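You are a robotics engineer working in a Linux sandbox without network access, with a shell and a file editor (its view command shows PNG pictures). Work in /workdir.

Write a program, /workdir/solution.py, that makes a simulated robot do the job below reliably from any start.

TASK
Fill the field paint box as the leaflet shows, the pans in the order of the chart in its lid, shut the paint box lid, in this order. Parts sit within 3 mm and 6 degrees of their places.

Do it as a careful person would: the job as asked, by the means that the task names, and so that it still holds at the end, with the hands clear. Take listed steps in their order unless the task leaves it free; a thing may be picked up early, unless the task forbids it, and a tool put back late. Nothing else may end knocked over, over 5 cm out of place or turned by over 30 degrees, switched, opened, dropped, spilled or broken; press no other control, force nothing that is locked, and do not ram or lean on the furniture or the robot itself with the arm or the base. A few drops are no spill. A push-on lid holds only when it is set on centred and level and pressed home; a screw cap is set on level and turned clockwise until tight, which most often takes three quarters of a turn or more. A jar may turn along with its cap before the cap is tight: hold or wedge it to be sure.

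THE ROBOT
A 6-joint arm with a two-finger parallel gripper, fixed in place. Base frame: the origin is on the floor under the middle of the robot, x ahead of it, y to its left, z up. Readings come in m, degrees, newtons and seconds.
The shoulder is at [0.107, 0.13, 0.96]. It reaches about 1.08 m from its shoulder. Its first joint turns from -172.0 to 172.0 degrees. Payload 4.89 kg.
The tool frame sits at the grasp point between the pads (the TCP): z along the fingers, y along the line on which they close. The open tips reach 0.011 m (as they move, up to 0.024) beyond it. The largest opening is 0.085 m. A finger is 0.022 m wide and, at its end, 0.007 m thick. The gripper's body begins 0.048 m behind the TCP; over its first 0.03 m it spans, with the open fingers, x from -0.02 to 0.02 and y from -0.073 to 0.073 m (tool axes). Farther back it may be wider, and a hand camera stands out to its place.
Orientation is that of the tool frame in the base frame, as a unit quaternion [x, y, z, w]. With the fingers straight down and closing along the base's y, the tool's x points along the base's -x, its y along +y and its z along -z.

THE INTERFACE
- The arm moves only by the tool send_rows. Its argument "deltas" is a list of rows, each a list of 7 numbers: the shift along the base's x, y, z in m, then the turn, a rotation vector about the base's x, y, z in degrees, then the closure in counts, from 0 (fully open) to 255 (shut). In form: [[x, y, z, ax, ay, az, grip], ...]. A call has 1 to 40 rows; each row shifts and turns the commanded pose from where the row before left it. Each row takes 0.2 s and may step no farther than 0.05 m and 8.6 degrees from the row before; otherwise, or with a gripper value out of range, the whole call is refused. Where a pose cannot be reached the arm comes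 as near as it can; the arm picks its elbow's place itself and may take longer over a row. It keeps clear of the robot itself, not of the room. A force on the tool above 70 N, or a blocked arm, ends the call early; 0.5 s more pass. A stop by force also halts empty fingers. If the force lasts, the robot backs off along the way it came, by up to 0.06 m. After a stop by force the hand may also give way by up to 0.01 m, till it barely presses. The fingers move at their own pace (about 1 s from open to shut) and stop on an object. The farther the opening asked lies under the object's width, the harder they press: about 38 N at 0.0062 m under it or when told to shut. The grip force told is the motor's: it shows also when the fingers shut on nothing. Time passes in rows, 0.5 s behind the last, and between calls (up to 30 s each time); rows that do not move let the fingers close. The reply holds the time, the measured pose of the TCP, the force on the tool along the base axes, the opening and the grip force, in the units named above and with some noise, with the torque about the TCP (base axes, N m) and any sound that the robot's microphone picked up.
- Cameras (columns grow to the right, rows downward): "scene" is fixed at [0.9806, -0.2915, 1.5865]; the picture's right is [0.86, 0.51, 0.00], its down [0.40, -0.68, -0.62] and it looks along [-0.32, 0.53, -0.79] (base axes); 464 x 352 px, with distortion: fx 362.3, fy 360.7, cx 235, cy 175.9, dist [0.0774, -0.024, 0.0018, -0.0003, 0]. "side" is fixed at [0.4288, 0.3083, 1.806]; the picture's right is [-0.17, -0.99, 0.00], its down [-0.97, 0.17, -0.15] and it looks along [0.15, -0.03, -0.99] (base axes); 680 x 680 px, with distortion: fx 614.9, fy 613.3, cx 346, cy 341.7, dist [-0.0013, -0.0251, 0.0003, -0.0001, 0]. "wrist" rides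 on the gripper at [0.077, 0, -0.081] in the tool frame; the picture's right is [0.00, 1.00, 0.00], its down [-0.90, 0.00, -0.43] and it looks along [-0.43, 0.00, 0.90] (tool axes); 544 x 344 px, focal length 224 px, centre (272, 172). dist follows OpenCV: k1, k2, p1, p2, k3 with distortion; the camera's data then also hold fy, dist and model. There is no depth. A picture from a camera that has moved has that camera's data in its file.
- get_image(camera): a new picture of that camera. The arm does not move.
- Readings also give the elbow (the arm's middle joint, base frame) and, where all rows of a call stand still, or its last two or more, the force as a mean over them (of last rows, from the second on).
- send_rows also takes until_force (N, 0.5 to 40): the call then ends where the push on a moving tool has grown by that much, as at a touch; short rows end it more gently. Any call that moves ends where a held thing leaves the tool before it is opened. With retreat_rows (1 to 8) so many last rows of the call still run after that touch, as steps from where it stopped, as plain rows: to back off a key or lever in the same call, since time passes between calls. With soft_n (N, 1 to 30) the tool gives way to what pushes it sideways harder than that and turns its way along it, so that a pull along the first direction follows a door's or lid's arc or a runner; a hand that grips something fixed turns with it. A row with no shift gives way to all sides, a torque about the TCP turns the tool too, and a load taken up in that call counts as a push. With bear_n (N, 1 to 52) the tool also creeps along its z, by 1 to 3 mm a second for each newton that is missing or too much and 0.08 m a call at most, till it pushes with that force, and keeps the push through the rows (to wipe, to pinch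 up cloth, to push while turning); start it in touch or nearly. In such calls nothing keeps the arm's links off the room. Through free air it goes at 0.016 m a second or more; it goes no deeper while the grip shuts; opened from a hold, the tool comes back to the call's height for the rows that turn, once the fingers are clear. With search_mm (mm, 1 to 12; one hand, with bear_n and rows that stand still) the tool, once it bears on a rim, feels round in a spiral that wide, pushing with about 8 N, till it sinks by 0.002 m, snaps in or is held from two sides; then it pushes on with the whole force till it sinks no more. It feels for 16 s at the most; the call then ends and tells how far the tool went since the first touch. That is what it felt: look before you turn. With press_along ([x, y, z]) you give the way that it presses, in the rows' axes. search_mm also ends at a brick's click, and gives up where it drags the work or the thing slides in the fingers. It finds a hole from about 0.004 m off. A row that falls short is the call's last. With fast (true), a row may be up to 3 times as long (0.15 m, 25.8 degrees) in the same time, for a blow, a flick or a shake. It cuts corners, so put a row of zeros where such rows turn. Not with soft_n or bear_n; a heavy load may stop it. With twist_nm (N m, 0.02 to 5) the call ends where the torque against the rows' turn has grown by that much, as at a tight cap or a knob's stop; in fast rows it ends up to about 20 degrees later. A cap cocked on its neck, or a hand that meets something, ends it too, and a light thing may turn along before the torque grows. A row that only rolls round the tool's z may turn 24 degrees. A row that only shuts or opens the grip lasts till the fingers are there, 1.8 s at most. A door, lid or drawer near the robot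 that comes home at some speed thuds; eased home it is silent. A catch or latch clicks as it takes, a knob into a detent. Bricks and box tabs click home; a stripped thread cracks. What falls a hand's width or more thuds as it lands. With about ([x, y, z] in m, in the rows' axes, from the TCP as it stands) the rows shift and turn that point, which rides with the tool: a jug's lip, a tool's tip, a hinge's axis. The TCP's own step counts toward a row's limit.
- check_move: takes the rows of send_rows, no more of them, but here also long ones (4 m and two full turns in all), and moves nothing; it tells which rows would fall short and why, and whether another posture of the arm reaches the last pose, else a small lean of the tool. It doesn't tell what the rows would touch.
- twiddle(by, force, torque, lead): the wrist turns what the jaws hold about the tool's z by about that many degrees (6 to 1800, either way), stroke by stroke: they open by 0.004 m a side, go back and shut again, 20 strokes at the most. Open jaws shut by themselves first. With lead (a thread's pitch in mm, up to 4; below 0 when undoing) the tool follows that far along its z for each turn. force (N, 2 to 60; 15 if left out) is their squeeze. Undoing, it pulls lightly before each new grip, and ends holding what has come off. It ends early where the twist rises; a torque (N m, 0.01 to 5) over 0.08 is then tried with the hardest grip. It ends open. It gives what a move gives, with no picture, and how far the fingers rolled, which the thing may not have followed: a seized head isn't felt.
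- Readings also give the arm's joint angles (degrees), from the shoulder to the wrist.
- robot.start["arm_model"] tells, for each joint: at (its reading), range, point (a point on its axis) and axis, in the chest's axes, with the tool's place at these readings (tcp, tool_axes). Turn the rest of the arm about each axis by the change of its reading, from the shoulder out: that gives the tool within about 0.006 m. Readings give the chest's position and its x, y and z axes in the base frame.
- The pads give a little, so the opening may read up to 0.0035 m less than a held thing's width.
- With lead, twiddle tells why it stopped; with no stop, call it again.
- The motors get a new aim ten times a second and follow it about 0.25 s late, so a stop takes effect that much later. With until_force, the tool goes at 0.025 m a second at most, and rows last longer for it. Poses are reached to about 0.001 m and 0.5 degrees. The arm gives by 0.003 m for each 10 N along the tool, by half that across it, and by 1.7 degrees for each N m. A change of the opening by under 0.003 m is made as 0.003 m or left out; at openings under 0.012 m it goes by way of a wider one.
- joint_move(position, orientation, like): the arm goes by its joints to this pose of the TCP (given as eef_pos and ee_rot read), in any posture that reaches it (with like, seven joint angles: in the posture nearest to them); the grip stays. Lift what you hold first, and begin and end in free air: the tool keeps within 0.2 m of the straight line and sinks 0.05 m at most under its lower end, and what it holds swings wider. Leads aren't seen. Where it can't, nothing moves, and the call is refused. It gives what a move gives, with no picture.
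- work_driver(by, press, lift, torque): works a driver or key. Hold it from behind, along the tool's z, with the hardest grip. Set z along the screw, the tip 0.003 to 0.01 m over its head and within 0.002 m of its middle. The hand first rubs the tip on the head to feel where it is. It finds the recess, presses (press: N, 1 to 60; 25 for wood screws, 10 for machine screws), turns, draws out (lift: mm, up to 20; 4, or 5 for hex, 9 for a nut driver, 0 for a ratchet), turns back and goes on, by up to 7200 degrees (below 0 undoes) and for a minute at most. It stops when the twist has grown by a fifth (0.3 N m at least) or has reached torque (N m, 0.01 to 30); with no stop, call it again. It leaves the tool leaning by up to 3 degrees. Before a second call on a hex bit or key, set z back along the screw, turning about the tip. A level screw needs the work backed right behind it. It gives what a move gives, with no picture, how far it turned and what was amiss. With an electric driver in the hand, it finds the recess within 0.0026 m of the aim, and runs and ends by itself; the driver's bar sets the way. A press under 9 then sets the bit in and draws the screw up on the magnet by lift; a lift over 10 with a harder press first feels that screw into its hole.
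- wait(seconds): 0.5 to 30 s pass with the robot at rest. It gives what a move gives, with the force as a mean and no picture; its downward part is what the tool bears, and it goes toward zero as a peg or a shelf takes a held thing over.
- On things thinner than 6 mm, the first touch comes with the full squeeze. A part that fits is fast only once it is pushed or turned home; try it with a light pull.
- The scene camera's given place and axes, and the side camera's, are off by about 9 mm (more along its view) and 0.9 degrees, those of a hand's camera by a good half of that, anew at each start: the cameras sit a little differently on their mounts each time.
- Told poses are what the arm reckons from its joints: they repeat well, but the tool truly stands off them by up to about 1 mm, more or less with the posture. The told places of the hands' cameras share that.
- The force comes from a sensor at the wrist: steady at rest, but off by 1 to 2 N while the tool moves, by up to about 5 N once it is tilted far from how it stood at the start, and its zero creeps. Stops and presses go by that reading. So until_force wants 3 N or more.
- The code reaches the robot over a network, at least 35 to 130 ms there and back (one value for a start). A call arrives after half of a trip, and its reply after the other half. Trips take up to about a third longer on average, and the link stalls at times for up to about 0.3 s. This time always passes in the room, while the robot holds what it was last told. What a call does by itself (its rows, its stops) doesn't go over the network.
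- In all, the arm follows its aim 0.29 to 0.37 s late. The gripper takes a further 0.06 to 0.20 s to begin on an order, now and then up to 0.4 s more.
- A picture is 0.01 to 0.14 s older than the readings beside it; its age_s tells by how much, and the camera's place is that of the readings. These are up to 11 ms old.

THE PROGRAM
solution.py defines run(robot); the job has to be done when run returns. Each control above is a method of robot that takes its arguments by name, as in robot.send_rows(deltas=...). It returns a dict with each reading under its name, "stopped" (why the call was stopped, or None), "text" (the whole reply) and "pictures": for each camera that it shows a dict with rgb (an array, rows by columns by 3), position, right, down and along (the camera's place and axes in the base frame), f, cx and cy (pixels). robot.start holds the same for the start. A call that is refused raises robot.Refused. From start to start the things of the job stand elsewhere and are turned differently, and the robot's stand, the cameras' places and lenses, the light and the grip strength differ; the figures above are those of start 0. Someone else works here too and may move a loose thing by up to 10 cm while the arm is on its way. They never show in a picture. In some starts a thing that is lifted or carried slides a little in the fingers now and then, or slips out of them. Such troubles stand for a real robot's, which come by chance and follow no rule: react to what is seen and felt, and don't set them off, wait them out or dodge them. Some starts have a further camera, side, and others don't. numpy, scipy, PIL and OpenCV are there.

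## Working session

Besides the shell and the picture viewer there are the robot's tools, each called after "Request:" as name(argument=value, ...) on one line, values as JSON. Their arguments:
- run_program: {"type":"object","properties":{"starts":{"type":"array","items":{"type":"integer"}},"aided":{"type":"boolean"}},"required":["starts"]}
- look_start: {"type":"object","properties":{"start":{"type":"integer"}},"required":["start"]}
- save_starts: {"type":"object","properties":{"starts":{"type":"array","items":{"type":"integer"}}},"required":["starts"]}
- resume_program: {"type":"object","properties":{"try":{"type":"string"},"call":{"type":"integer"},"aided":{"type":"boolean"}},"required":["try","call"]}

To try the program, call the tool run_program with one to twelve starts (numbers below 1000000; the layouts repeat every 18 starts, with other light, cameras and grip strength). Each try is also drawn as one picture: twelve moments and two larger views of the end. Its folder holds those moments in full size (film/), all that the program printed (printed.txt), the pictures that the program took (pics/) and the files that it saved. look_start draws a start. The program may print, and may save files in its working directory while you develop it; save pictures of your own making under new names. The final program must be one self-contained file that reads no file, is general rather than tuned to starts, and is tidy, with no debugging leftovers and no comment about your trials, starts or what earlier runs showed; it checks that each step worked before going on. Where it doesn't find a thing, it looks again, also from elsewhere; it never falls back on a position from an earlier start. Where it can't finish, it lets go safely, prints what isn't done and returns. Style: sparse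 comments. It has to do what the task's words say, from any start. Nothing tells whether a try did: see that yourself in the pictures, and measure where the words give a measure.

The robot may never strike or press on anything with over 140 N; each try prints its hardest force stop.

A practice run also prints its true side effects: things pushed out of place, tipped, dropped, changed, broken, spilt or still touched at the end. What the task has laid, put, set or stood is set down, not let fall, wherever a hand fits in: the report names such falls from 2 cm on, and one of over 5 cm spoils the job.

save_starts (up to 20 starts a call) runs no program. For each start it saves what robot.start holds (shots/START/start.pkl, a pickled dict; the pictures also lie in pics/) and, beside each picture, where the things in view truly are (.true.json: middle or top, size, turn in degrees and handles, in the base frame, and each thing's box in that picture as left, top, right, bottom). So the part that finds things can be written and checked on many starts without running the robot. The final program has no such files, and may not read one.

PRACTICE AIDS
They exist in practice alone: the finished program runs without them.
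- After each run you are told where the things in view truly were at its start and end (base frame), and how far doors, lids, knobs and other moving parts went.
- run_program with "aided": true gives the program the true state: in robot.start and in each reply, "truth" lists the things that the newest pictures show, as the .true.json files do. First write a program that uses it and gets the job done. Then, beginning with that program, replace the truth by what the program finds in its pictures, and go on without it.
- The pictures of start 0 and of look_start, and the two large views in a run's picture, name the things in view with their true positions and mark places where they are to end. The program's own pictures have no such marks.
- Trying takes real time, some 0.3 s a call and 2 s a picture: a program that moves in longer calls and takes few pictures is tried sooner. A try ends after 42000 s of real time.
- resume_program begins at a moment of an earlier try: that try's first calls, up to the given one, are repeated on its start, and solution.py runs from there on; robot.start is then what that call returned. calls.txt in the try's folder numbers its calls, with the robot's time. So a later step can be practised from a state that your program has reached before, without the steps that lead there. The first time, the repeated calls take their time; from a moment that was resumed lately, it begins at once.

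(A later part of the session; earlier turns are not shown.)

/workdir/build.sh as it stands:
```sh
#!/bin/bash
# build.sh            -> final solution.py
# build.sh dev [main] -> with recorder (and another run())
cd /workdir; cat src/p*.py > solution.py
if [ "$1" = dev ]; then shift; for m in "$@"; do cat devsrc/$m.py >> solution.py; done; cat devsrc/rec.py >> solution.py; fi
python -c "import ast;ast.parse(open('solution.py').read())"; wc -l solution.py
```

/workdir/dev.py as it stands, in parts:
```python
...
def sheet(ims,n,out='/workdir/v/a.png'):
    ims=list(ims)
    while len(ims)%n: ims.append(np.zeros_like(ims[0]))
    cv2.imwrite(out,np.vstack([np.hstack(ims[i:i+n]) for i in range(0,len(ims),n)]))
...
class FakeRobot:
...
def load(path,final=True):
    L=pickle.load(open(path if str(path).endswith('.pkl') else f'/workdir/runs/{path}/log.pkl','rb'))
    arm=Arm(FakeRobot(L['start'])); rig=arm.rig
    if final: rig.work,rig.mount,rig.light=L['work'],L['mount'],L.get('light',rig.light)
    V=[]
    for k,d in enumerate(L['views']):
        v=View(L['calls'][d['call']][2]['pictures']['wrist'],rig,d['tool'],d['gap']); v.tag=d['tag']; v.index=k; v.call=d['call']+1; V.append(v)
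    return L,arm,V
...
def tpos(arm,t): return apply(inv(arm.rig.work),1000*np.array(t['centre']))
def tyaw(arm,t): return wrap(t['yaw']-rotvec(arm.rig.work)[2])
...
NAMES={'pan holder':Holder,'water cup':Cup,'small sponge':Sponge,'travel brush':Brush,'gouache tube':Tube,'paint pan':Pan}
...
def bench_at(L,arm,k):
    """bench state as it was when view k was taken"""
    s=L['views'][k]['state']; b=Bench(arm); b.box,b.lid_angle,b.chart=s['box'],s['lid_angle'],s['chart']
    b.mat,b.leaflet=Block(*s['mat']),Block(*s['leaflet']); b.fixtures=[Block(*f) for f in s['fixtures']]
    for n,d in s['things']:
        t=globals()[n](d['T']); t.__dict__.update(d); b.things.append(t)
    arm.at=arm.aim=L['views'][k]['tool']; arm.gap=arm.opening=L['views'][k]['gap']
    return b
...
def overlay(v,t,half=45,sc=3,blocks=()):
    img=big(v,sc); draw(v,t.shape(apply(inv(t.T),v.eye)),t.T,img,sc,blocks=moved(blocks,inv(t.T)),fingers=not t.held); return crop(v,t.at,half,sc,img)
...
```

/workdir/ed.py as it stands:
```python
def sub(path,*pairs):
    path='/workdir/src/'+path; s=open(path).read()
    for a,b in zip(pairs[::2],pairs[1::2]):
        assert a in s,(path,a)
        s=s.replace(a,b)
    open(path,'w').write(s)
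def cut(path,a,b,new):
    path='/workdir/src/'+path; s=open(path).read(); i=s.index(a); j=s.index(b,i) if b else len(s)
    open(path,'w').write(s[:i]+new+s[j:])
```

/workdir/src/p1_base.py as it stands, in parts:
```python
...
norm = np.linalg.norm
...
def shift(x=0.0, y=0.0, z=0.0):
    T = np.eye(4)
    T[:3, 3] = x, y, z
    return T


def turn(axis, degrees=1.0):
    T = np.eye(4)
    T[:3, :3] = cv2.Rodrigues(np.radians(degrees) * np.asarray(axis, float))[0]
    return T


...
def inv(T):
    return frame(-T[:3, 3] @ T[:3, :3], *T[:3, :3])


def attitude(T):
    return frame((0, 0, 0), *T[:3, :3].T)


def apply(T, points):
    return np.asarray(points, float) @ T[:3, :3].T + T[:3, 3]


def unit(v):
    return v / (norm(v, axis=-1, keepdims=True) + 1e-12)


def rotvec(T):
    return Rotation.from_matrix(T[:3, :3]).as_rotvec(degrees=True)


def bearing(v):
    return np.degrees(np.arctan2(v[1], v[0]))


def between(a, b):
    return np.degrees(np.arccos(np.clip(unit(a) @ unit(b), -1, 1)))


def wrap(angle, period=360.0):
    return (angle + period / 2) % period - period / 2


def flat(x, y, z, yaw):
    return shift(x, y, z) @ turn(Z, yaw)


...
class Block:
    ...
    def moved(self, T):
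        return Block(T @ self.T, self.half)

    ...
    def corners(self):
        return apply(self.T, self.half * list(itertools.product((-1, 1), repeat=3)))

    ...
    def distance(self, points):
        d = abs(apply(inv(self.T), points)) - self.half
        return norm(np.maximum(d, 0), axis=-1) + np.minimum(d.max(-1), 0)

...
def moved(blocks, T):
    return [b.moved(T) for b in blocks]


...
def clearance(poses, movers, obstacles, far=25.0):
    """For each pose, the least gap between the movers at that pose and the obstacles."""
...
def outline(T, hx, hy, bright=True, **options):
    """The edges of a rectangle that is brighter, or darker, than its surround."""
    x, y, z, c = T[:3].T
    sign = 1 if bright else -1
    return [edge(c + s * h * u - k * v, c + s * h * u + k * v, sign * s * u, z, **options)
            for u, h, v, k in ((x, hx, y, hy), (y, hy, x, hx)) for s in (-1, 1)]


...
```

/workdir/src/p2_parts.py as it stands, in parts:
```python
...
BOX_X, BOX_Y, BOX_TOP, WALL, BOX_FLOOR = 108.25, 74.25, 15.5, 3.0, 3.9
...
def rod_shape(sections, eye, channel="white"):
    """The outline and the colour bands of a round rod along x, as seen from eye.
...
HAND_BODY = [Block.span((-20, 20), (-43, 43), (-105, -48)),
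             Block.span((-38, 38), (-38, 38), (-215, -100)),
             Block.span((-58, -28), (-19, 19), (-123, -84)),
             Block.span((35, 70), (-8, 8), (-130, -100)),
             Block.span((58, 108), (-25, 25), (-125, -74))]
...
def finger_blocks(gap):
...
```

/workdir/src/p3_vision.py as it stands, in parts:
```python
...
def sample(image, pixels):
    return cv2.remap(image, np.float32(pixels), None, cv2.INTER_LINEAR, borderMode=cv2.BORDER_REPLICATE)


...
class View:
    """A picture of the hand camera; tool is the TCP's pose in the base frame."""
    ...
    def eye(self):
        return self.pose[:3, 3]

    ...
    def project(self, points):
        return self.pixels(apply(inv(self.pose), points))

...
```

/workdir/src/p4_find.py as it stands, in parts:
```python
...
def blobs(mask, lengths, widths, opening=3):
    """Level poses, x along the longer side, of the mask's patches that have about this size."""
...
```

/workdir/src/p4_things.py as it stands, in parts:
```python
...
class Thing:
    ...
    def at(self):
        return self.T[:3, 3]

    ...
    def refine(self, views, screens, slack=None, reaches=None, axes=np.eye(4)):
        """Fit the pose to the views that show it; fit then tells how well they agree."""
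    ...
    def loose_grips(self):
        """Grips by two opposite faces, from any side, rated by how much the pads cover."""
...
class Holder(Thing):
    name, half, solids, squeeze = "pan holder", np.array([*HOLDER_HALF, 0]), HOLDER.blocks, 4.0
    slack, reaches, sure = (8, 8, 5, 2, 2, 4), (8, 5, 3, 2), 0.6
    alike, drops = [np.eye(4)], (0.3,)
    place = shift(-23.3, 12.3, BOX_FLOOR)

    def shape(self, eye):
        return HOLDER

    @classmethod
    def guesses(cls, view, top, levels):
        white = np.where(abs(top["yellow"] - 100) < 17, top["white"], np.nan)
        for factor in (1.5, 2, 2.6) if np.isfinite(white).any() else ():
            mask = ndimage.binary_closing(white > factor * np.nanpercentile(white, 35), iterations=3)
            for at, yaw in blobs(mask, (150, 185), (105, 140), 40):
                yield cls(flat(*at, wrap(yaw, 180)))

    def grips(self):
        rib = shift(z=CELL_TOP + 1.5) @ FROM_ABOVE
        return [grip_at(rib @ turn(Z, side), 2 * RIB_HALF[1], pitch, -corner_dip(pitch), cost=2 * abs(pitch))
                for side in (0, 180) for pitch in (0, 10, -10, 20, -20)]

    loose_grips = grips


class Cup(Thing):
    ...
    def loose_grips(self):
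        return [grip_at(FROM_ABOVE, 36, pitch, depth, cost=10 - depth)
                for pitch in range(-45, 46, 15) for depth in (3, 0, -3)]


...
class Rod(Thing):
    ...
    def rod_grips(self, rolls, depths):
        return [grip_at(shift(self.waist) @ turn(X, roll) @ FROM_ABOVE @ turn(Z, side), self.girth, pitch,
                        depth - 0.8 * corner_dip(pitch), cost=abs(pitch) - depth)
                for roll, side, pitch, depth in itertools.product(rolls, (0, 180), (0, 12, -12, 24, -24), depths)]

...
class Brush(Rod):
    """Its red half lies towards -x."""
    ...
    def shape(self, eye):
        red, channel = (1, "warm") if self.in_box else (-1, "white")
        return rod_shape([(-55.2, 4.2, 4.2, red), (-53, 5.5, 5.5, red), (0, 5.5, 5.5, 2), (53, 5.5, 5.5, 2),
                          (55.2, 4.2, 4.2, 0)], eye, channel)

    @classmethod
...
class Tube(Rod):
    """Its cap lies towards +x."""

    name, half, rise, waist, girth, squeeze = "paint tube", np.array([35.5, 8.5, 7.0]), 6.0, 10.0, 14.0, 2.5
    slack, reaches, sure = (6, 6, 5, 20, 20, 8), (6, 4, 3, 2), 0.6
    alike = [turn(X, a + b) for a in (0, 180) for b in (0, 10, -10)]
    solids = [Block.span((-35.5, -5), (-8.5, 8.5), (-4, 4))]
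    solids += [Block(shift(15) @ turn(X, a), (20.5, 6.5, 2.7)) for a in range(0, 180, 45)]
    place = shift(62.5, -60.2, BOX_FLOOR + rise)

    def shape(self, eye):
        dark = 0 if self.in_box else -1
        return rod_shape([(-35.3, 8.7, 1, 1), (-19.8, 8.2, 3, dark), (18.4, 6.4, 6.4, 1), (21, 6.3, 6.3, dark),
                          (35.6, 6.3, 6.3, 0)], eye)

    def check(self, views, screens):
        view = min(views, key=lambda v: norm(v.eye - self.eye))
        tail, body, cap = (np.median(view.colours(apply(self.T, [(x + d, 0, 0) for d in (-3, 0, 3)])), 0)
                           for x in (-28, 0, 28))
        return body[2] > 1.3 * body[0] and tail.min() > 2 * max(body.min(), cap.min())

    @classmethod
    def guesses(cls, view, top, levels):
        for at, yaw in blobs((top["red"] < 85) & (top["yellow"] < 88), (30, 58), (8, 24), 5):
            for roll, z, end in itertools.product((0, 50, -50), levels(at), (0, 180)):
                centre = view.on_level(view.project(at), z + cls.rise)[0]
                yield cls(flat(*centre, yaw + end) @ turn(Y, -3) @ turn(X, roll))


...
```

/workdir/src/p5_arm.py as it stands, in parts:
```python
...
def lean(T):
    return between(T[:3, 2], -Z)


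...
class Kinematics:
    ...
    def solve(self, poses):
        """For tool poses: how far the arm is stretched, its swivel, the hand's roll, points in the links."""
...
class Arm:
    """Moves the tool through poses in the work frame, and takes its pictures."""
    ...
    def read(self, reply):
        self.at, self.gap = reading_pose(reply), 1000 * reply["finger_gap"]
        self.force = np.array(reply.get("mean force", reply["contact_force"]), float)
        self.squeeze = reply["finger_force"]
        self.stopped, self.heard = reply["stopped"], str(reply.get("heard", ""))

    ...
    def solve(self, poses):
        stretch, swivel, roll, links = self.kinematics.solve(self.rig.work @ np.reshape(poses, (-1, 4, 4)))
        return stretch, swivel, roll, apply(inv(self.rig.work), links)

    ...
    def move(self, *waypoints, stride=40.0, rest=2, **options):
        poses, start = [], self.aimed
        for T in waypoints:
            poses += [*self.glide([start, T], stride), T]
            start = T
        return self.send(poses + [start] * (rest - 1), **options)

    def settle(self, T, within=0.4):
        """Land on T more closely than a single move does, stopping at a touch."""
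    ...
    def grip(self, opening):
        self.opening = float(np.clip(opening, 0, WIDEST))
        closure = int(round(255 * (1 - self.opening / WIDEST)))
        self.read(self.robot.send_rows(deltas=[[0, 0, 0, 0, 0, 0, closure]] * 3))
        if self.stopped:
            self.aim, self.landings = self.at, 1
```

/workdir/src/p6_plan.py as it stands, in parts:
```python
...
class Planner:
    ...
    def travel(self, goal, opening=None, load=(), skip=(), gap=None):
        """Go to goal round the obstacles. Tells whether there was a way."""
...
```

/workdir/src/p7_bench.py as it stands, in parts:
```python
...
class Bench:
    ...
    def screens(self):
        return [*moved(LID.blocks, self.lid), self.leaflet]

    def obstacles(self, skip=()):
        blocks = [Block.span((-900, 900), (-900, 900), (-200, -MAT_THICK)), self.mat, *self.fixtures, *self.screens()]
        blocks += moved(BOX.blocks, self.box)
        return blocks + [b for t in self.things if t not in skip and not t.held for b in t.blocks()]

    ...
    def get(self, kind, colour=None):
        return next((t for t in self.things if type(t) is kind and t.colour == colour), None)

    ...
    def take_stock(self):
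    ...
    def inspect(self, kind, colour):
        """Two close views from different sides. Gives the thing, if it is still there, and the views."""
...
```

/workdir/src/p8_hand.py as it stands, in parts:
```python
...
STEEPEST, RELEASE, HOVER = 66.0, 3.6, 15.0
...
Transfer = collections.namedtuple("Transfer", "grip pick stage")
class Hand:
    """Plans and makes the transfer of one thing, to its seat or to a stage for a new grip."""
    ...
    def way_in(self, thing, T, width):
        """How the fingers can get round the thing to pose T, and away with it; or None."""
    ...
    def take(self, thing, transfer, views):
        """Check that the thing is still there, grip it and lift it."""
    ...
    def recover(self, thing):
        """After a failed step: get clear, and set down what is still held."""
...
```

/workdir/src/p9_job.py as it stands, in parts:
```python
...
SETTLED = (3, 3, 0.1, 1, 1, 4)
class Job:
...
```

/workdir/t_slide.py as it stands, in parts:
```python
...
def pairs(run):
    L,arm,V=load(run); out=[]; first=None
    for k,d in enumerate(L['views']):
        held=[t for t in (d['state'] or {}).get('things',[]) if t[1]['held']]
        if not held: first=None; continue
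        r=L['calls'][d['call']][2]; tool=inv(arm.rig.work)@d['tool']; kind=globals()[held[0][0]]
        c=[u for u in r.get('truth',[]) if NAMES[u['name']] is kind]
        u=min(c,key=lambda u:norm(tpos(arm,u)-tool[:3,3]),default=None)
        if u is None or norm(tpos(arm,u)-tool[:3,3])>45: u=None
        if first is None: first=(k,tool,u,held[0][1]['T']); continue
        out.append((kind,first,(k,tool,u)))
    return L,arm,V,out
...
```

```bash
cd /workdir && python - <<'E'
s=open('dev.py').read()
a=s.index("    V=[]\n    for k,d in enumerate(L['views'])"); b=s.index("COL={")
s=s[:a]+'''    class Lazy:
        kept={}
        def __len__(s): return len(L['views'])
        def __getitem__(s,k):
            if isinstance(k,slice): return [s[i] for i in range(len(s))[k]]
            if k>=len(s): raise IndexError
            if k not in s.kept:
                if len(s.kept)>60: s.kept.clear()
                d=L['views'][k]; v=View(L['calls'][d['call']][2]['pictures']['wrist'],rig,d['tool'],d['gap']); v.tag=d['tag']; v.index=k; v.call=d['call']+1; s.kept[k]=v
            return s.kept[k]
    return L,arm,Lazy()
'''+s[b:]
open('dev.py','w').write(s)
E
for s in 1 3 5 6 8 9 17; do timeout 100 python t_slide.py 015_start$s; done
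```

```text
015_start1 paint pan 36 37 tool d [ 1.8 -0.1  0.5] world [ 1.8  0.1 -0.5] dtilt 0 lean 0 0
015_start1 paint pan 75 76 tool d [ 1.4 -0.1  0.1] world [-1.5 -0.1 -0.1] dtilt 0 lean 0 0
015_start1 paint pan 115 116 tool d [ 0.3 -0.5  1.5] world [-0.5  0.6 -1.4] dtilt 4 lean 60 30
015_start1 paint pan 126 127 tool d [ 0.1  1.5 -0.3] world [-0.1  1.5  0.3] dtilt -1 lean 0 1
015_start1 21 22
015_start3 paint pan 55 56 tool d [0.6 1.6 0. ] world [-0.6  1.6  0. ] dtilt 0 lean 0 0
015_start3 17 18
015_start5 paint pan 31 32 tool d [ 2.1  0.5 -0.2] world [ 2.1 -0.5  0.2] dtilt -1 lean 0 1
015_start5 paint pan 49 50 tool d [ 1.8  0.6 -0.1] world [ 1.8 -0.6  0.1] dtilt 1 lean 0 0
015_start5 paint pan 55 56 tool d [ 0.4  1.3 -0.4] world [-0.4  1.3  0.4] dtilt 0 lean 0 0
015_start5 paint pan 61 62 tool d [-0.4  1.  -1.8] world [0.4 1.  1.8] dtilt 3 lean 28 1
015_start5 paint pan 67 68 tool d [ 2.   0.9 -0.3] world [ 2.  -0.9  0.3] dtilt 0 lean 0 0
015_start5 paint tube 163 164 tool d [ 0.8  1.5 -0. ] world [-0.8  1.5 -0.3] dtilt 0 lean 3 11
015_start5 24 25
015_start6 paint pan 90 91 tool d [ 0.  -0.2  2. ] world [-0.  -0.2 -2. ] dtilt 0 lean 0 0
015_start6 paint pan 96 97 tool d [1.1 1.5 1.3] world [-1.7  1.4  0.3] dtilt 1 lean 30 60
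015_start6 paint pan 96 98 tool d [1.2 1.4 1.4] world [-1.8  1.4  0.3] dtilt 1 lean 30 60
015_start6 paint pan 96 99 tool d [0.6 0.8 1.7] world [-1.1  1.6 -0.2] dtilt 1 lean 30 65
015_start6 paint pan 109 110 tool d [ 0.6  1.3 -0.4] world [ 0.6 -1.3  0.4] dtilt 0 lean 0 0
015_start6 paint pan 120 121 tool d [ 1.   0.1 -1. ] world [ 1.  -0.1  1. ] dtilt 0 lean 0 0
015_start6 paint pan 149 150 tool d [1.  0.  0.7] world [-0.1 -0.2 -1.3] dtilt -9 lean 55 44
015_start6 paint pan 164 165 tool d [-0.5  0.7  0.8] world [ 0.7  0.5 -0.8] dtilt 4 lean 26 60
015_start6 paint pan 164 166 tool d [-0.5  0.7  0.8] world [ 0.7  0.5 -0.9] dtilt 4 lean 26 60
015_start6 paint pan 177 178 tool d [-0.7  0.2  0.4] world [ 0.2 -0.  -0.8] dtilt 3 lean 26 61
015_start6 paint pan 177 179 tool d [-0.8  0.1  0.3] world [ 0.1 -0.1 -0.9] dtilt 3 lean 26 61
015_start6 paint pan 177 180 tool d [ 0.  -0.9  0.6] world [-0.9  0.2 -0.5] dtilt 3 lean 26 19
015_start6 35 36
015_start8 paint pan 38 39 tool d [ 0.3  0.2 -0.1] world [0.2 0.3 0.3] dtilt 6 lean 6 29
015_start8 paint pan 60 61 tool d [ 0.3 -0.   0. ] world [ 0.  -0.3 -0.1] dtilt 7 lean 22 15
015_start8 paint pan 65 66 tool d [ 0.1 -0.7 -0.3] world [ 0.7 -0.2  0.2] dtilt 7 lean 52 31
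015_start8 paint pan 112 113 tool d [-0.6  0.7  0.2] world [0.2 0.9 0. ] dtilt 3 lean 11 15
015_start8 20 21
015_start9 paint pan 53 54 tool d [-0.4  1.1 -0.9] world [-0.4 -1.1  0.9] dtilt 0 lean 0 0
015_start9 paint pan 82 83 tool d [ 0.3 -1.4  0.1] world [ 0.3  1.4 -0.1] dtilt 1 lean 0 0
015_start9 18 19
015_start17 paint pan 26 27 tool d [ 0.5  0.6 -0.5] world [ 0.5 -0.6  0.5] dtilt 3 lean 23 0
015_start17 paint pan 129 130 tool d [ 0.1 -0.5  0.4] world [-0.1 -0.5 -0.4] dtilt 8 lean 51 31
015_start17 paint tube 164 165 tool d [-3.7  0.9 -0.1] world [-3.7 -0.9  0.2] dtilt 0 lean 3 10
015_start17 19 20
```

```bash
cd /workdir && cat > t_block.py <<'E'
from dev import *
CASES={'3':('015_start3',125,Tube,None),'6':('015_start6',52,Pan,2),'17':('015_start17',93,Pan,9),'1':('015_start1',55,Pan,3)}
def case(n):
    run,k,kind,col=CASES[n]; f=f'/tmp/case{n}.pkl'
    if not os.path.exists(f):
        L,arm,V=load(run); L2={k_:L[k_] for k_ in('start','work','mount','light','views')}; pickle.dump(L2,open(f,'wb'))
    L=pickle.load(open(f,'rb')); arm=Arm(FakeRobot(L['start'])); arm.rig.work,arm.rig.mount,arm.rig.light=L['work'],L['mount'],L['light']
    for j in range(k,k+6):
        b=bench_at(L,arm,j)
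        if b.get(kind,col): return arm,b,Hand(b),b.get(kind,col)
if __name__=='__main__':
  for n in sys.argv[1:]:
    arm,b,h,t=case(n)
    print('==',n,t.name,t.at.round(1),'yaw',round(bearing(t.T[:3,0])),'tilt',round(between(t.T[:3,2],Z)),'shoulder',apply(inv(arm.rig.work),arm.kinematics.shoulder).round(),'leaf',b.leaflet.corners()[[0,4]].round(),'mat',b.mat.corners()[[0,-1]].round()[:,:2].ravel(),'lid',round(b.lid_angle,1))
    G=[g for g in t.loose_grips() if lean(t.T@g.T)<STEEPEST]; P=np.array([t.T@g.T for g in G])
    st,_,roll,links=arm.solve(P); ob=b.obstacles([t])
    rows=[]
    for g,T,s,r,l in zip(G,P,st,roll,links):
        fb=finger_blocks(g.width+6)
        rows.append((s,abs(r),clearance(T[None],fb,ob)[0],clearance(T[None],HAND_BODY,ob)[0],min(o.distance(l).min()-72 for o in ob if o.half.max()>60),lean(T),g.width))
    R=np.array(rows); m=np.min([(0.993-R[:,0])*1000,169-R[:,1],R[:,2]-0.5,R[:,3]-4,R[:,4]],0)
    for i in np.argsort(-m)[:5]: print('  stretch %.3f roll %.0f fingers %.1f body %.1f links %.0f lean %.0f w %.0f'%tuple(R[i]),P[i][:3,2].round(2))
E
timeout 300 python t_block.py 3 6 17 1
```

```text
== 3 paint tube [258.  211.8  -3.9] yaw 10 tilt 40 shoulder [-213. -634.  209.] leaf [[-83. 329. -11.]
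 [360. 347. -11.]] mat [-340. -141.  340.  200.] lid 115.2
  stretch 0.967 roll 45 fingers -6.5 body 25.0 links -1 lean 23 w 14 [ 0.37  0.14 -0.92]
  stretch 0.967 roll 135 fingers -6.5 body 25.0 links -1 lean 23 w 14 [ 0.37  0.14 -0.92]
  stretch 0.966 roll 45 fingers -6.5 body 25.0 links 1 lean 23 w 14 [ 0.37  0.14 -0.92]
  stretch 0.966 roll 135 fingers -6.5 body 25.0 links 1 lean 23 w 14 [ 0.37  0.14 -0.92]
  stretch 1.001 roll 44 fingers -6.2 body 25.0 links 37 lean 12 w 14 [ 0.17  0.11 -0.98]
== 6 paint pan [ -0.1 159.5   6. ] yaw -85 tilt 0 shoulder [-216. -633.  209.] leaf [[-120.  331.  -11.]
 [ 323.  316.  -11.]] mat [-340. -140.  340.  200.] lid 115.0
  stretch 0.960 roll 26 fingers 7.6 body -6.1 links 68 lean 15 w 30 [ 0.02 -0.26 -0.97]
  stretch 0.965 roll 26 fingers 6.6 body -7.0 links 67 lean 15 w 30 [ 0.02 -0.26 -0.97]
  stretch 0.965 roll 154 fingers 6.6 body -7.7 links 67 lean 15 w 30 [ 0.02 -0.26 -0.97]
  stretch 0.961 roll 154 fingers -1.7 body -7.7 links 58 lean 15 w 30 [ 0.02 -0.26 -0.97]
  stretch 0.962 roll 154 fingers 0.8 body -7.7 links 61 lean 15 w 30 [ 0.02 -0.26 -0.97]
== 17 paint pan [ -9.3 194.7   6. ] yaw -150 tilt 0 shoulder [-111. -685.  209.] leaf [[-157.  287.  -11.]
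 [ 289.  363.  -11.]] mat [-341. -141.  341.  201.] lid 115.1
  stretch 0.955 roll 136 fingers -2.1 body -3.2 links 54 lean 0 w 30 [ 0. -0. -1.]
  stretch 0.954 roll 136 fingers -1.0 body -3.2 links 52 lean 0 w 30 [ 0. -0. -1.]
  stretch 0.955 roll 136 fingers -4.7 body -3.2 links 60 lean 0 w 30 [ 0. -0. -1.]
  stretch 0.955 roll 136 fingers -3.4 body -3.2 links 57 lean 0 w 30 [ 0. -0. -1.]
  stretch 0.952 roll 136 fingers -6.5 body -5.2 links 60 lean 0 w 30 [ 0. -0. -1.]
== 1 paint pan [ -5.9 290.8  -5. ] yaw -152 tilt 0 shoulder [-262. -684.  209.] leaf [[-249.  415.  -11.]
 [ 304.  289.  -11.]] mat [-340. -141.  340.  200.] lid 115.2
  stretch 0.987 roll 126 fingers 2.2 body 5.5 links -1 lean 30 w 20 [-0.24  0.44 -0.87]
  stretch 0.987 roll 54 fingers 2.2 body 5.5 links -1 lean 30 w 20 [-0.24  0.44 -0.87]
  stretch 0.990 roll 127 fingers 4.2 body 9.1 links -2 lean 30 w 20 [-0.24  0.44 -0.87]
  stretch 0.990 roll 53 fingers 4.2 body 9.1 links -2 lean 30 w 20 [-0.24  0.44 -0.87]
  stretch 0.992 roll 127 fingers 6.2 body 12.7 links -3 lean 30 w 20 [-0.24  0.44 -0.87]
```

```bash
cd /workdir && cat > devsrc/rods.py <<'E'


def run(robot):
    job = Job(robot); b, h, arm = job.bench, job.hand, job.arm
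    b.take_stock()
    for kind in (Brush, Tube):
        res = collections.defaultdict(list)
        for rep in range(5):
            for roll, depth, drop in ((0, 2.0, 8.5), (-10, 2.0, 7 if kind is Brush else 12), (0, 1.0, 7.5)):
                try:
                    t, views = b.inspect(kind, None)
                    best = None
                    for g in t.rod_grips([roll], [depth])[::5]:
                        for A in t.alike:
                            if abs((t.T @ A)[2, 1]) > 0.6 and kind is Brush: continue
                            p = h.way_in(t, t.T @ A @ g.T, g.width)
                            if p and (best is None or lean(p.T) + (5 * abs(wrap(rotvec(A)[0], 180)) if kind is Tube else 0) < best[0]):
                                best = (lean(p.T) + (5 * abs(wrap(rotvec(A)[0], 180)) if kind is Tube else 0), g, p)
                    _, g, p = best
                    h.take(t, Transfer(g, p, None), views)
                    goal = shift(-20, -15 if kind is Tube else 25, BOX_FLOOR + t.rise)
                    R = goal @ g.T
                    T = shift(*goal[:3, 3] + drop * Z - R[:3, :3] @ h.hold[:3, 3]) @ attitude(R)
                    b.plan.travel(shift(z=25) @ T, load=moved(t.solids, h.hold), gap=h.width)
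                    arm.settle(shift(z=3) @ T, 0.3); arm.move(T, stride=1.2, rest=4)
                    before = arm.pose @ h.hold
                    arm.grip(max(arm.gap, h.width) + RELEASE + 0.6)
                    t.held, t.T, h.way_back = False, shift(z=-drop) @ before, None
                    arm.move(shift(z=30) @ T, stride=8)
                    t2, _ = b.inspect(kind, None)
                    res[roll, depth].append((*(t2.at - before[:3, 3])[:2], wrap(bearing(t2.T[:3, 0]) - bearing(before[:3, 0]))))
                except Exception as e:
                    print("x", kind.name, roll, depth, repr(e)[:60])
                    if t: h.recover(t)
        for k, v in res.items():
            print(kind.name, k, " ".join(f"({a:.1f} {c:.1f} {d:.0f})" for a, c, d in v))
E
./build.sh dev rods
```

```text
2147 solution.py
```

Request:
run_program(starts=[9], aided=true)

```text
start 9: the program ran to its end; ended at 1342 s after 581 calls; force stops 0; side effects: none; picture: runs/016_start9/film.png
truly, at the start (base frame, m): pan holder middle [0.542, 0.514, 0.768], turned -45.0 degrees; paint pan middle [0.382, 0.499, 0.757], turned 169.0 degrees; paint pan middle [0.75, 0.047, 0.757], turned -132.0 degrees; paint pan middle [0.628, 0.1, 0.757], turned -33.0 degrees; paint pan middle [0.682, 0.124, 0.757], turned 95.0 degrees; paint pan middle [0.815, 0.011, 0.757], turned -118.0 degrees; paint pan middle [0.393, 0.382, 0.757], turned -179.0 degrees; paint pan middle [0.767, 0.124, 0.757], turned 79.0 degrees; paint pan middle [0.32, 0.452, 0.753], turned 94.0 degrees; paint pan middle [0.865, 0.314, 0.754], turned -9.0 degrees; paint pan middle [0.479, 0.242, 0.757], turned 124.0 degrees; paint pan middle [0.438, 0.464, 0.757], turned -112.0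 degrees; paint pan middle [0.855, 0.03, 0.757], turned 146.0 degrees; travel brush middle [0.896, 0.203, 0.762], turned -45.0 degrees; gouache tube middle [0.838, 0.127, 0.757], turned 126.0 degrees; small sponge middle [0.909, 0.095, 0.759], turned -31.0 degrees
truly, at the end (base frame, m): pan holder middle [0.542, 0.514, 0.768], turned -45.0 degrees; paint pan middle [0.382, 0.499, 0.757], turned 169.0 degrees; paint pan middle [0.75, 0.047, 0.757], turned -132.0 degrees; paint pan middle [0.628, 0.1, 0.757], turned -33.0 degrees; paint pan middle [0.682, 0.124, 0.757], turned 95.0 degrees; paint pan middle [0.815, 0.011, 0.757], turned -118.0 degrees; paint pan middle [0.393, 0.382, 0.757], turned -179.0 degrees; paint pan middle [0.767, 0.124, 0.757], turned 79.0 degrees; paint pan middle [0.32, 0.452, 0.753], turned 95.0 degrees; paint pan middle [0.865, 0.314, 0.754], turned -8.0 degrees; paint pan middle [0.479, 0.242, 0.757], turned 124.0 degrees; paint pan middle [0.438, 0.464, 0.757], turned -112.0 degrees; paint pan middle [0.855, 0.03, 0.757], turned 146.0 degrees; travel brush middle [0.629, 0.297, 0.761], turned -45.0 degrees; gouache tube middle [0.596, 0.266, 0.761], turned -52.0 degrees; small sponge middle [0.909, 0.095, 0.759], turned -31.0 degrees
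x brush -10 2.0 AttributeError("'NoneType' object has no attribute 'at'")
x brush 0 1.0 Trouble('the grip did not hold')
brush (0, 2.0) (-1.7 -0.7 1) (0.6 0.3 -1) (-0.1 0.4 -1) (-0.9 -3.1 1) (0.1 -0.0 -1)
brush (-10, 2.0) (0.5 -4.7 1) (0.4 -10.6 -2) (0.6 0.9 4) (0.3 -2.6 1)
brush (0, 1.0) (-0.1 0.4 1) (-0.5 3.4 3) (-0.1 0.1 -0) (-0.8 2.2 -2)
x paint tube 0 2.0 AttributeError("'NoneType' object has no attribute 'at'")
x paint tube -10 2.0 AttributeError("'NoneType' object has no attribute 'rod_grip
x paint tube 0 1.0 AttributeError("'NoneType' object has no attribute 'rod_grip
x paint tube 0 2.0 AttributeError("'NoneType' object has no attribute 'rod_grip
x paint tube -10 2.0 AttributeError("'NoneType' object has no attribute 'rod_grip
x paint tube 0 1.0 AttributeError("'NoneType' object has no attribute 'rod_grip
x paint tube 0 2.0 AttributeError("'NoneType' object has no attribute 'rod_grip
x paint tube -10 2.0 AttributeError("'NoneType' object has no attribute 'rod_grip
x paint tube 0 1.0 AttributeError("'NoneType' object has no attribute 'rod_grip
x paint tube 0 2.0 AttributeError("'NoneType' object has no attribute 'rod_grip
x paint tube -10 2.0 AttributeError("'NoneType' object has no attribute 'rod_grip
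x paint tube 0 1.0 AttributeError("'NoneType' object has no attribute 'rod_grip
x paint tube 0 2.0 AttributeError("'NoneType' object has no attribute 'rod_grip
x paint tube -10 2.0 AttributeError("'NoneType' object has no attribute 'rod_grip
x paint tube 0 1.0 AttributeError("'NoneType' object has no attribute 'rod_grip
paint tube (0, 2.0) 
cpu 401 calls 581 views 198
```

```bash
cd /workdir; cat > t_rod.py <<'E'
from dev import *
def bay_views(run):
    f=f'/tmp/bay_{run}.pkl'
    if not os.path.exists(f):
        L,arm,V=load(run); out=[]
        for k,d in enumerate(L['views']):
            r=L['calls'][d['call']][2]
            for u in r.get('truth',[]):
                p=tpos(arm,u)
                if NAMES[u['name']] in(Brush,Tube) and abs(p[1]+60)<6 and abs(p[0])<100 and p[2]<11.5 and norm(V[k].eye-p)<240:
                    hold=[x for x in r['truth'] if x['name']=='pan holder']
                    out.append((k,u,d,r['pictures']['wrist']))
        pickle.dump((L['start'],L['work'],L['mount'],L['light'],out),open(f,'wb'))
    st,w,m,l,out=pickle.load(open(f,'rb')); arm=Arm(FakeRobot(st)); arm.rig.work,arm.rig.mount,arm.rig.light=w,m,l
    for k,u,d,pic in out:
        b=bench_at({'views':{k:d}},arm,k)
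        yield k,NAMES[u['name']],u,tpos(arm,u),View(pic,arm.rig,d['tool'],d['gap']),b,arm
if __name__=='__main__':
  ims=[]
  for run in sys.argv[1:]:
    res=collections.defaultdict(list); seen=set()
    for k,kind,u,p,v,b,arm in bay_views(run):
        key=(kind,*(v.eye/30).round())
        if key in seen: continue
        seen.add(key)
        t=kind(flat(*p[:2],BOX_FLOOR+kind.rise,tyaw(arm,u))@turn(Y,-3*(kind is Tube))); t.refine([v],b.screens(),SETTLED)
        if t.fit>0.3 and len(res[kind.name])<5: res[kind.name].append(f"v{k} d{unit(v.eye-p)[:2].round(1)} f{t.fit:.2f} e{(t.at-p)[:2].round(1)}".replace('  ',' '))
        if t.fit>0.3 and run==sys.argv[1] and len(ims)<8: ims.append(overlay(v,t,75,2))
    for n,r in res.items(): print(run[4:],n[-5:],' | '.join(r))
  sheet(ims,4)
E
timeout 500 python t_rod.py 015_start{1,5,6,8,9,17}
```

```text
start1 brush v146 d[0.4 0.1] f0.67 e[-1.2 0.1] | v153 d[-0.  0.2] f0.73 e[-0.8 -0.4] | v154 d[0.3 0.2] f0.59 e[-1.2 1.3]
start1  tube v152 d[-0.4 0.1] f0.89 e[-1.1 -0.3] | v153 d[-0.5 0.2] f0.97 e[-0.9 -0.7] | v154 d[-0.2 0.2] f1.00 e[-0.8 -0.7]
start5 brush v159 d[0.5 0.1] f0.65 e[-1.6 0.6] | v166 d[-0.  0.2] f0.70 e[-1.1 -0.3] | v167 d[0.4 0.1] f0.72 e[-1.3 0.2] | v168 d[ 0.6 -0.4] f0.60 e[-1.5 1.3] | v169 d[0.6 0.3] f0.61 e[-1.2 0.1]
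start5  tube v165 d[-0.5 0.1] f0.94 e[-0.5 -0.7] | v166 d[-0.5 0.2] f1.00 e[-0.2 -1.4] | v167 d[-0.1 0.1] f1.00 e[ 0.4 -0.4] | v168 d[-0. -0.4] f0.81 e[ 0. -0.3] | v169 d[0. 0.4] f1.00 e[-0.6 -0.1]
start6 brush v217 d[0.5 0.1] f0.68 e[-1.9 1.4] | v224 d[ 0.6 -0.4] f0.45 e[-2.  1.3] | v225 d[0.6 0.3] f0.66 e[-1.7 -0.3] | v236 d[0.1 0.1] f0.78 e[-1.  1.3] | v241 d[ 0.2 -0.1] f0.80 e[-1.  1.4]
start6  tube v223 d[-0.4 0.1] f0.97 e[-0.5 -0.5] | v224 d[-0. -0.4] f0.84 e[-0.6 0.5] | v225 d[-0.  0.4] f0.97 e[-0.6 -0.8] | v228 d[-0.1 0.3] f0.83 e[ 0.3 -0.6] | v234 d[-0.  0.1] f1.00 e[-1. -0.1]
start8 brush v137 d[-0.5 0.1] f0.56 e[1. 1.1] | v144 d[ 0.6 -0.4] f0.40 e[-0.5 -0.8] | v145 d[0.6 0.4] f0.66 e[-0.8 0.5] | v156 d[0.1 0.1] f0.69 e[-0.3 -0.7] | v161 d[ 0.2 -0.1] f0.54 e[-0.6 -0.3]
start8  tube v143 d[-0.4 0.1] f0.86 e[-0.1 -0.1] | v144 d[-0. -0.4] f0.89 e[0.4 0.6] | v145 d[-0.  0.4] f0.97 e[ 0.1 -0.4] | v148 d[-0.1 0.3] f0.83 e[ 0.4 -0.4] | v154 d[-0.  0.1] f1.00 e[0.3 0.6]
start9 brush v142 d[0.5 0.1] f0.64 e[-0.8 0.7] | v149 d[-0.  0.2] f0.69 e[ 0.5 -0.7] | v150 d[0.3 0.2] f0.76 e[0.1 0.9]
start9  tube v148 d[-0.5 0.2] f0.86 e[-0. -0.1] | v149 d[-0.5 0.2] f0.94 e[ 0.2 -0.3] | v150 d[-0.2 0.2] f1.00 e[ 0.1 -0.3]
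start17 brush v160 d[0.5 0.1] f0.70 e[-0.7 1.2] | v167 d[0.2 0.2] f0.79 e[0.1 0.9] | v168 d[0.5 0.2] f0.85 e[-0.9 0.6]
start17  tube v166 d[0.5 0.1] f1.00 e[ 0.3 -0.1] | v167 d[-0.3 0.2] f1.00 e[-0.1 -0.6] | v168 d[0. 0.2] f1.00 e[-0.1 0. ]
```

View /workdir/v/a.png

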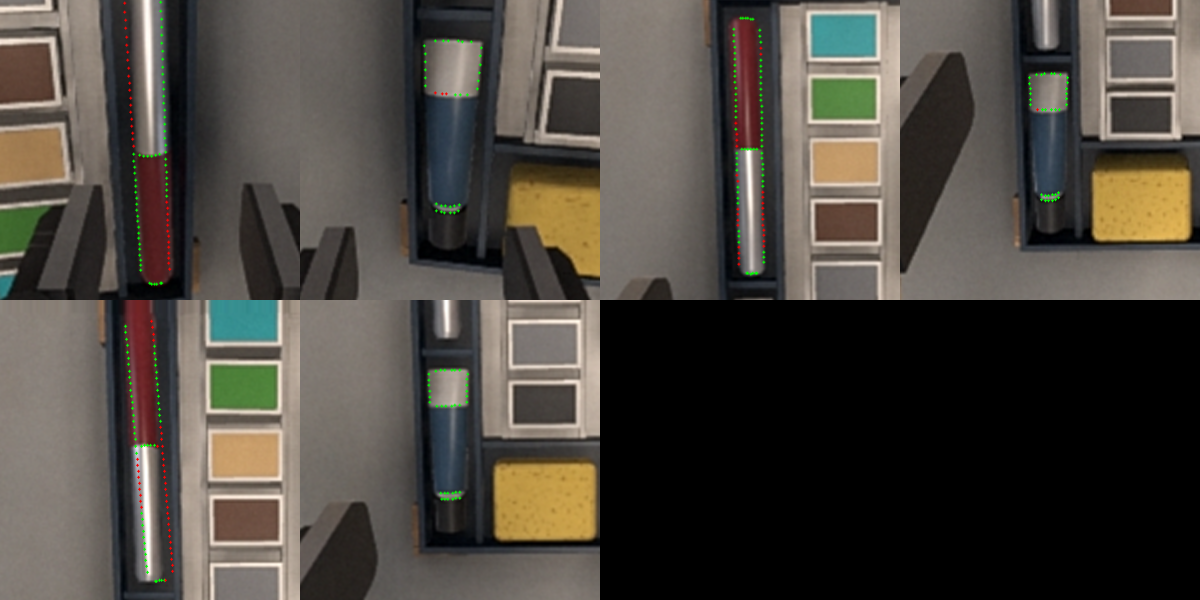

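```bash
cd /workdir && cat > /tmp/e.py <<'E'
import sys; sys.path.insert(0,'/workdir')
from ed import *
sub('p4_things.py','''        red, channel = (1, "warm") if self.in_box else (-1, "white")
        return rod_shape([(-55.2, 4.2, 4.2, red), (-53, 5.5, 5.5, red), (0, 5.5, 5.5, 2), (53, 5.5, 5.5, 2),
                          (55.2, 4.2, 4.2, 0)], eye, channel)
''','''        # In the box, its flanks mirror the dark walls and it looks thinner.
        red, r, channel = (1, 4.5, "warm") if self.in_box and not self.held else (-1, 5.5, "white")
        return rod_shape([(-55.2, 4.2, 4.2, red), (-53, r, r, red), (0, r, r, 2), (53, r, r, 2),
                          (55.2, 4.2, 4.2, 0)], eye, channel)
''')
E
python /tmp/e.py; timeout 500 python t_rod.py 015_start{1,5,6,8,9,17} | grep brush
cat > /tmp/a.py <<'E'
import sys; sys.path.insert(0,'/workdir')
from t_rod import *
for run in ('015_start1','015_start5','015_start6','015_start8','015_start9','015_start17'):
  for k,kind,u,p,v,b,arm in bay_views(run):
    if kind is Tube:
        def ch(P):
            px=v.project(np.array(P,float)[:,None]); return [int(np.median(sample(v.channels[c],px))) for c in('red','yellow','white')]
        print(run[4:],'body',ch([p+(d,0,5) for d in(-8,-4,0,4,8)]),'wall',ch([(x,-72.7,15.5) for x in range(30,90,8)]),'div',ch([(x,-47.9,10.5) for x in range(30,90,8)]),'floor',ch([(83+d,66,4) for d in(-9,0,9)]),'mat',ch([(x,-95,0) for x in range(30,90,8)]),'crimp',ch([p+(-28,d,0) for d in(-3,0,3)])); break
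E
timeout 200 python /tmp/a.py
```

```text
start1 brush v146 d[0.4 0.1] f0.52 e[-1.3 -0.3] | v153 d[-0.  0.2] f0.54 e[-0.9 0.9] | v154 d[0.3 0.2] f0.61 e[-1.3 0.3]
start5 brush v159 d[0.5 0.1] f0.70 e[-1.7 -0.4] | v166 d[-0.  0.2] f0.56 e[-1.1 0.3] | v167 d[0.4 0.1] f0.68 e[-1.6 -0.8] | v168 d[ 0.6 -0.4] f0.68 e[-3.2 1.3] | v169 d[0.6 0.3] f0.77 e[-2.5 -1.5]
start6 brush v217 d[0.5 0.1] f0.82 e[-1.9 0.7] | v224 d[ 0.6 -0.4] f0.93 e[-3.2 2. ] | v225 d[0.6 0.3] f0.80 e[-3.2 -1.7] | v236 d[0.1 0.1] f0.60 e[-1. -1.] | v241 d[ 0.2 -0.1] f0.55 e[-1.1 -0.3]
start8 brush v137 d[-0.5 0.1] f0.69 e[ 1.2 -1.1] | v144 d[ 0.6 -0.4] f0.54 e[-2.4 1.3] | v145 d[0.6 0.4] f0.69 e[-2.2 -0.8] | v156 d[0.1 0.1] f0.59 e[-0.3 -1.1] | v161 d[ 0.2 -0.1] f0.53 e[-0.7 -0.4]
start9 brush v142 d[0.5 0.1] f0.83 e[-0.6 0.5] | v149 d[-0.  0.2] f0.85 e[ 0.5 -0.2] | v150 d[0.3 0.2] f0.68 e[-0.1 -0.1]
start17 brush v160 d[0.5 0.1] f0.77 e[-0.8 0.8] | v167 d[0.2 0.2] f0.53 e[-0.1 -1.4] | v168 d[0.5 0.2] f0.44 e[-1.2 -0.4]
start1 body [71, 72, 7] wall [85, 81, 2] div [86, 82, 4] floor [91, 88, 10] mat [97, 97, 23] crimp [99, 98, 78]
start5 body [73, 76, 5] wall [84, 80, 2] div [85, 85, 4] floor [92, 88, 8] mat [98, 98, 18] crimp [98, 100, 58]
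start6 body [74, 75, 10] wall [85, 80, 5] div [86, 84, 7] floor [93, 90, 17] mat [96, 97, 28] crimp [99, 98, 101]
start8 body [71, 72, 10] wall [85, 80, 5] div [84, 79, 8] floor [94, 92, 22] mat [97, 95, 33] crimp [98, 96, 104]
start9 body [75, 74, 11] wall [89, 84, 7] div [87, 82, 7] floor [97, 91, 21] mat [97, 95, 37] crimp [98, 96, 80]
start17 body [71, 72, 9] wall [88, 83, 6] div [87, 83, 7] floor [96, 93, 24] mat [97, 97, 28] crimp [99, 97, 101]
```

```bash
cd /workdir && cat > /tmp/e.py <<'E'
import sys; sys.path.insert(0,'/workdir')
from ed import *
cut('p4_things.py','        # In the box, its flanks mirror','    @classmethod','''        ends = [(-55.2, 4.2, 4.2), (-53, 5.5, 5.5), (0, 5.5, 5.5), (53, 5.5, 5.5), (55.2, 4.2, 4.2)]
        # In the box the metal half mirrors the dark walls, so only the red half has a clear outline.
        tones, channel = ((1, 1, 0), "red") if self.in_box and not self.held else ((-1, -1, 2, 2, 0), "white")
        return rod_shape([(*end, tone) for end, tone in zip(ends, tones)], eye, channel)

''')
sub('p4_things.py','''        for at, yaw in blobs((top["red"] < 85) & (top["yellow"] < 88), (30, 58), (8, 24), 5):
            for roll''','''        blue = np.maximum(top["red"], top["yellow"] - 2)
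        for at, yaw in (b for limit in (86, 79) for b in blobs(blue < limit, (30, 58), (8, 24), 5)):
            for roll''')
sub('p4_things.py','''    alike = [turn(X, a + b) for a in (0, 180) for b in (0, 10, -10)]
''','''    alike = [np.eye(4), turn(X, 180)]
''')
E
python /tmp/e.py; timeout 500 python t_rod.py 015_start{1,5,6,8,9,17} | grep brush
```

```text
start1 brush v146 d[0.4 0.1] f0.61 e[-2.9 -2.5] | v153 d[-0.  0.2] f0.78 e[-1.8 -0.8] | v154 d[0.3 0.2] f0.44 e[ 0.1 -2. ]
start5 brush v159 d[0.5 0.1] f0.76 e[-2.4 -1.8] | v166 d[-0.  0.2] f0.87 e[-1.9 -1.6] | v167 d[0.4 0.1] f0.67 e[-2.5 -2.2] | v168 d[ 0.6 -0.4] f0.86 e[-2.9 -1. ] | v169 d[0.6 0.3] f0.57 e[-2.2 -0. ]
start6 brush v217 d[0.5 0.1] f0.61 e[-3. -0.6] | v224 d[ 0.6 -0.4] f0.90 e[-3.2 -0.7] | v225 d[0.6 0.3] f0.67 e[-3.2 -2.7] | v236 d[0.1 0.1] f0.87 e[-2.5 -0.2] | v241 d[ 0.2 -0.1] f0.87 e[-2.4 -0.4]
start8 brush v137 d[-0.5 0.1] f0.59 e[-0.2 0.6] | v144 d[ 0.6 -0.4] f0.72 e[-2.4 0. ] | v145 d[0.6 0.4] f0.37 e[-1.9 -1.3] | v156 d[0.1 0.1] f0.61 e[-1.9 0. ] | v161 d[ 0.2 -0.1] f0.61 e[-1.8 -0.4]
start9 brush v142 d[0.5 0.1] f0.74 e[-2. -1.2] | v149 d[-0.  0.2] f0.63 e[-0.4 -0. ] | v150 d[0.3 0.2] f0.60 e[-4. -0.4]
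start17 brush v160 d[0.5 0.1] f0.67 e[-2.2 -1.7] | v167 d[0.2 0.2] f0.61 e[-2.3 -1.9] | v168 d[0.5 0.2] f0.41 e[-0.1 -2.2]
```

View /workdir/v/a.png

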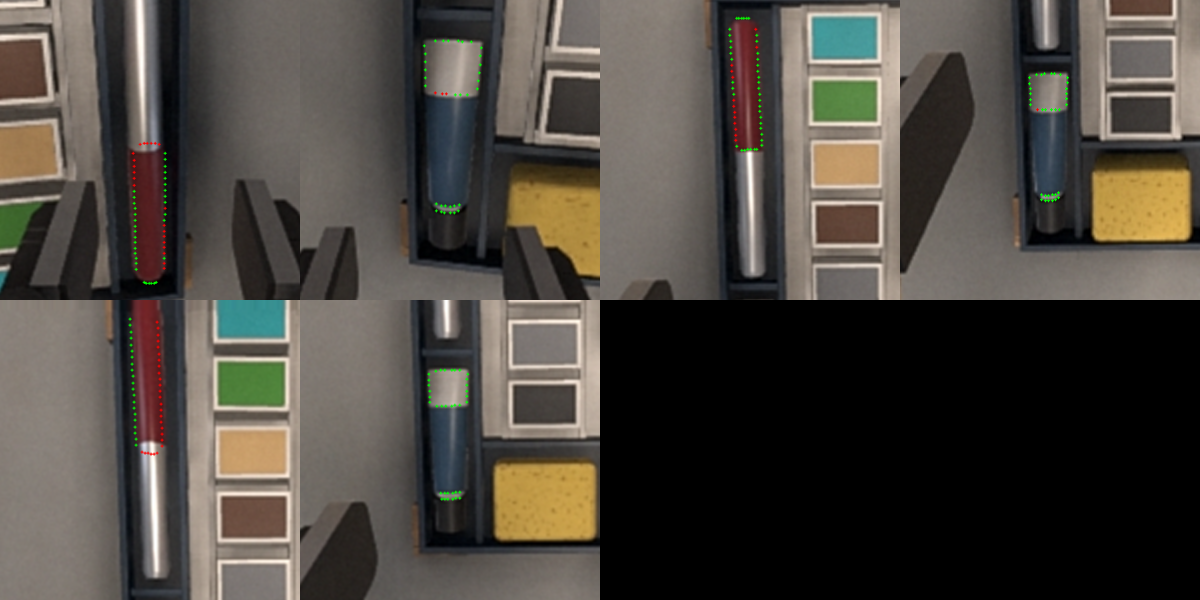

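```bash
cd /workdir && cat > /tmp/a.py <<'E'
import sys; sys.path.insert(0,'/workdir')
from t_rod import *
import dev
D=[]
for run in ('015_start1','015_start5','015_start6','015_start8','015_start9','015_start17'):
    seen=set()
    for k,kind,u,p,v,b,arm in bay_views(run):
        key=(*(v.eye/30).round(),)
        if kind is Brush and key not in seen and abs(unit(v.eye-p)[1])<0.3 and abs(unit(v.eye-p)[0])<0.55 and len(seen)<5: seen.add(key); D.append((run,p,tyaw(arm,u),v,b.screens()))
rng=np.random.default_rng(0)
def test(name,f):
    Brush.shape=f; E=[];F=[];R=[]
    for run,p,yaw,v,sc in D:
        for off in ((0,0),(1,2.5),(-1,-2.5)):
            t=Brush(flat(p[0]+off[0],p[1]+off[1],9.4,0)); t.refine([v],sc,(3,3,0.1,0.1,0.1,2)); E.append((t.at-p)[:2]); F.append(t.fit); R.append(run)
    E=np.array(E); R=np.array(R); W=np.vstack([E[R==r]-E[R==r].mean(0) for r in set(R)])
    print(name,'mean',E.mean(0),'sd',E.std(0),'within',W.std(0),'max',abs(E).max(0),'fit %.2f min %.2f'%(np.mean(F),min(F)))
def mk(rr,rm,ch,sw=False,end=55.2,metal=True):
    def f(self,eye):
        if metal: s=rod_shape([(-end,4.2,4.2,1),(-53,rr,rr,1),(-0.2,rr,rr,1),(0,rm,rm,2),(53,rm,rm,2),(end,rm-.7,rm-.7,0)],eye,ch)
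        else: s=rod_shape([(-end,4.2,4.2,1),(-53,rr,rr,1),(0,rr,rr,2),(0.1,rr,rr,2)],eye,ch) if ch=='warm' else rod_shape([(-end,4.2,4.2,1),(-53,rr,rr,1),(0,rr,rr,0)],eye,ch)
        s.swells=sw; return s
    return f
print(len(D))
for rr,rm in ((5.5,5.5),(5.2,4.3),(5.2,3.8),(4.8,4.0),(5.0,4.6),(4.8,3.4)): test(f'warm {rr} {rm}',mk(rr,rm,'warm'))
test('warm sw 4.4 3.4',mk(4.4,3.4,'warm',True))
for rr in (5.5,6.2): 
    for sw in (0,1): test(f'red {rr} {sw}',mk(rr,0,'red',sw,metal=False))
E
timeout 500 python /tmp/a.py
```

```text
28
warm 5.5 5.5 mean [-0.54 -0.04] sd [0.83 2.01] within [0.73 2.  ] max [2.08 4.68] fit 0.42 min 0.00
warm 5.2 4.3 mean [-0.55  0.03] sd [0.87 1.73] within [0.75 1.72] max [2.01 4.52] fit 0.49 min 0.00
warm 5.2 3.8 mean [-0.56  0.08] sd [0.89 1.57] within [0.77 1.56] max [1.99 3.93] fit 0.47 min 0.00
warm 4.8 4.0 mean [-0.55 -0.04] sd [0.88 1.7 ] within [0.76 1.68] max [1.93 3.42] fit 0.45 min 0.00
warm 5.0 4.6 mean [-0.55 -0.1 ] sd [0.85 1.79] within [0.74 1.79] max [1.99 4.7 ] fit 0.48 min 0.00
warm 4.8 3.4 mean [-0.54  0.03] sd [0.9  1.62] within [0.78 1.6 ] max [1.91 2.64] fit 0.50 min 0.00
warm sw 4.4 3.4 mean [-0.54 -0.1 ] sd [0.9  1.72] within [0.78 1.7 ] max [1.93 4.23] fit 0.48 min 0.00
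red 5.5 0 mean [-1.48 -0.41] sd [1.58 1.62] within [1.52 1.59] max [6.82 2.8 ] fit 0.45 min 0.00
red 5.5 1 mean [-1.15 -0.4 ] sd [1.42 1.49] within [1.35 1.47] max [5.97 2.8 ] fit 0.56 min 0.00
red 6.2 0 mean [-1.5  -0.56] sd [1.61 1.43] within [1.54 1.37] max [7.23 3.43] fit 0.60 min 0.00
red 6.2 1 mean [-1.46 -0.58] sd [1.62 1.4 ] within [1.56 1.35] max [7.51 3.47] fit 0.61 min 0.00
```

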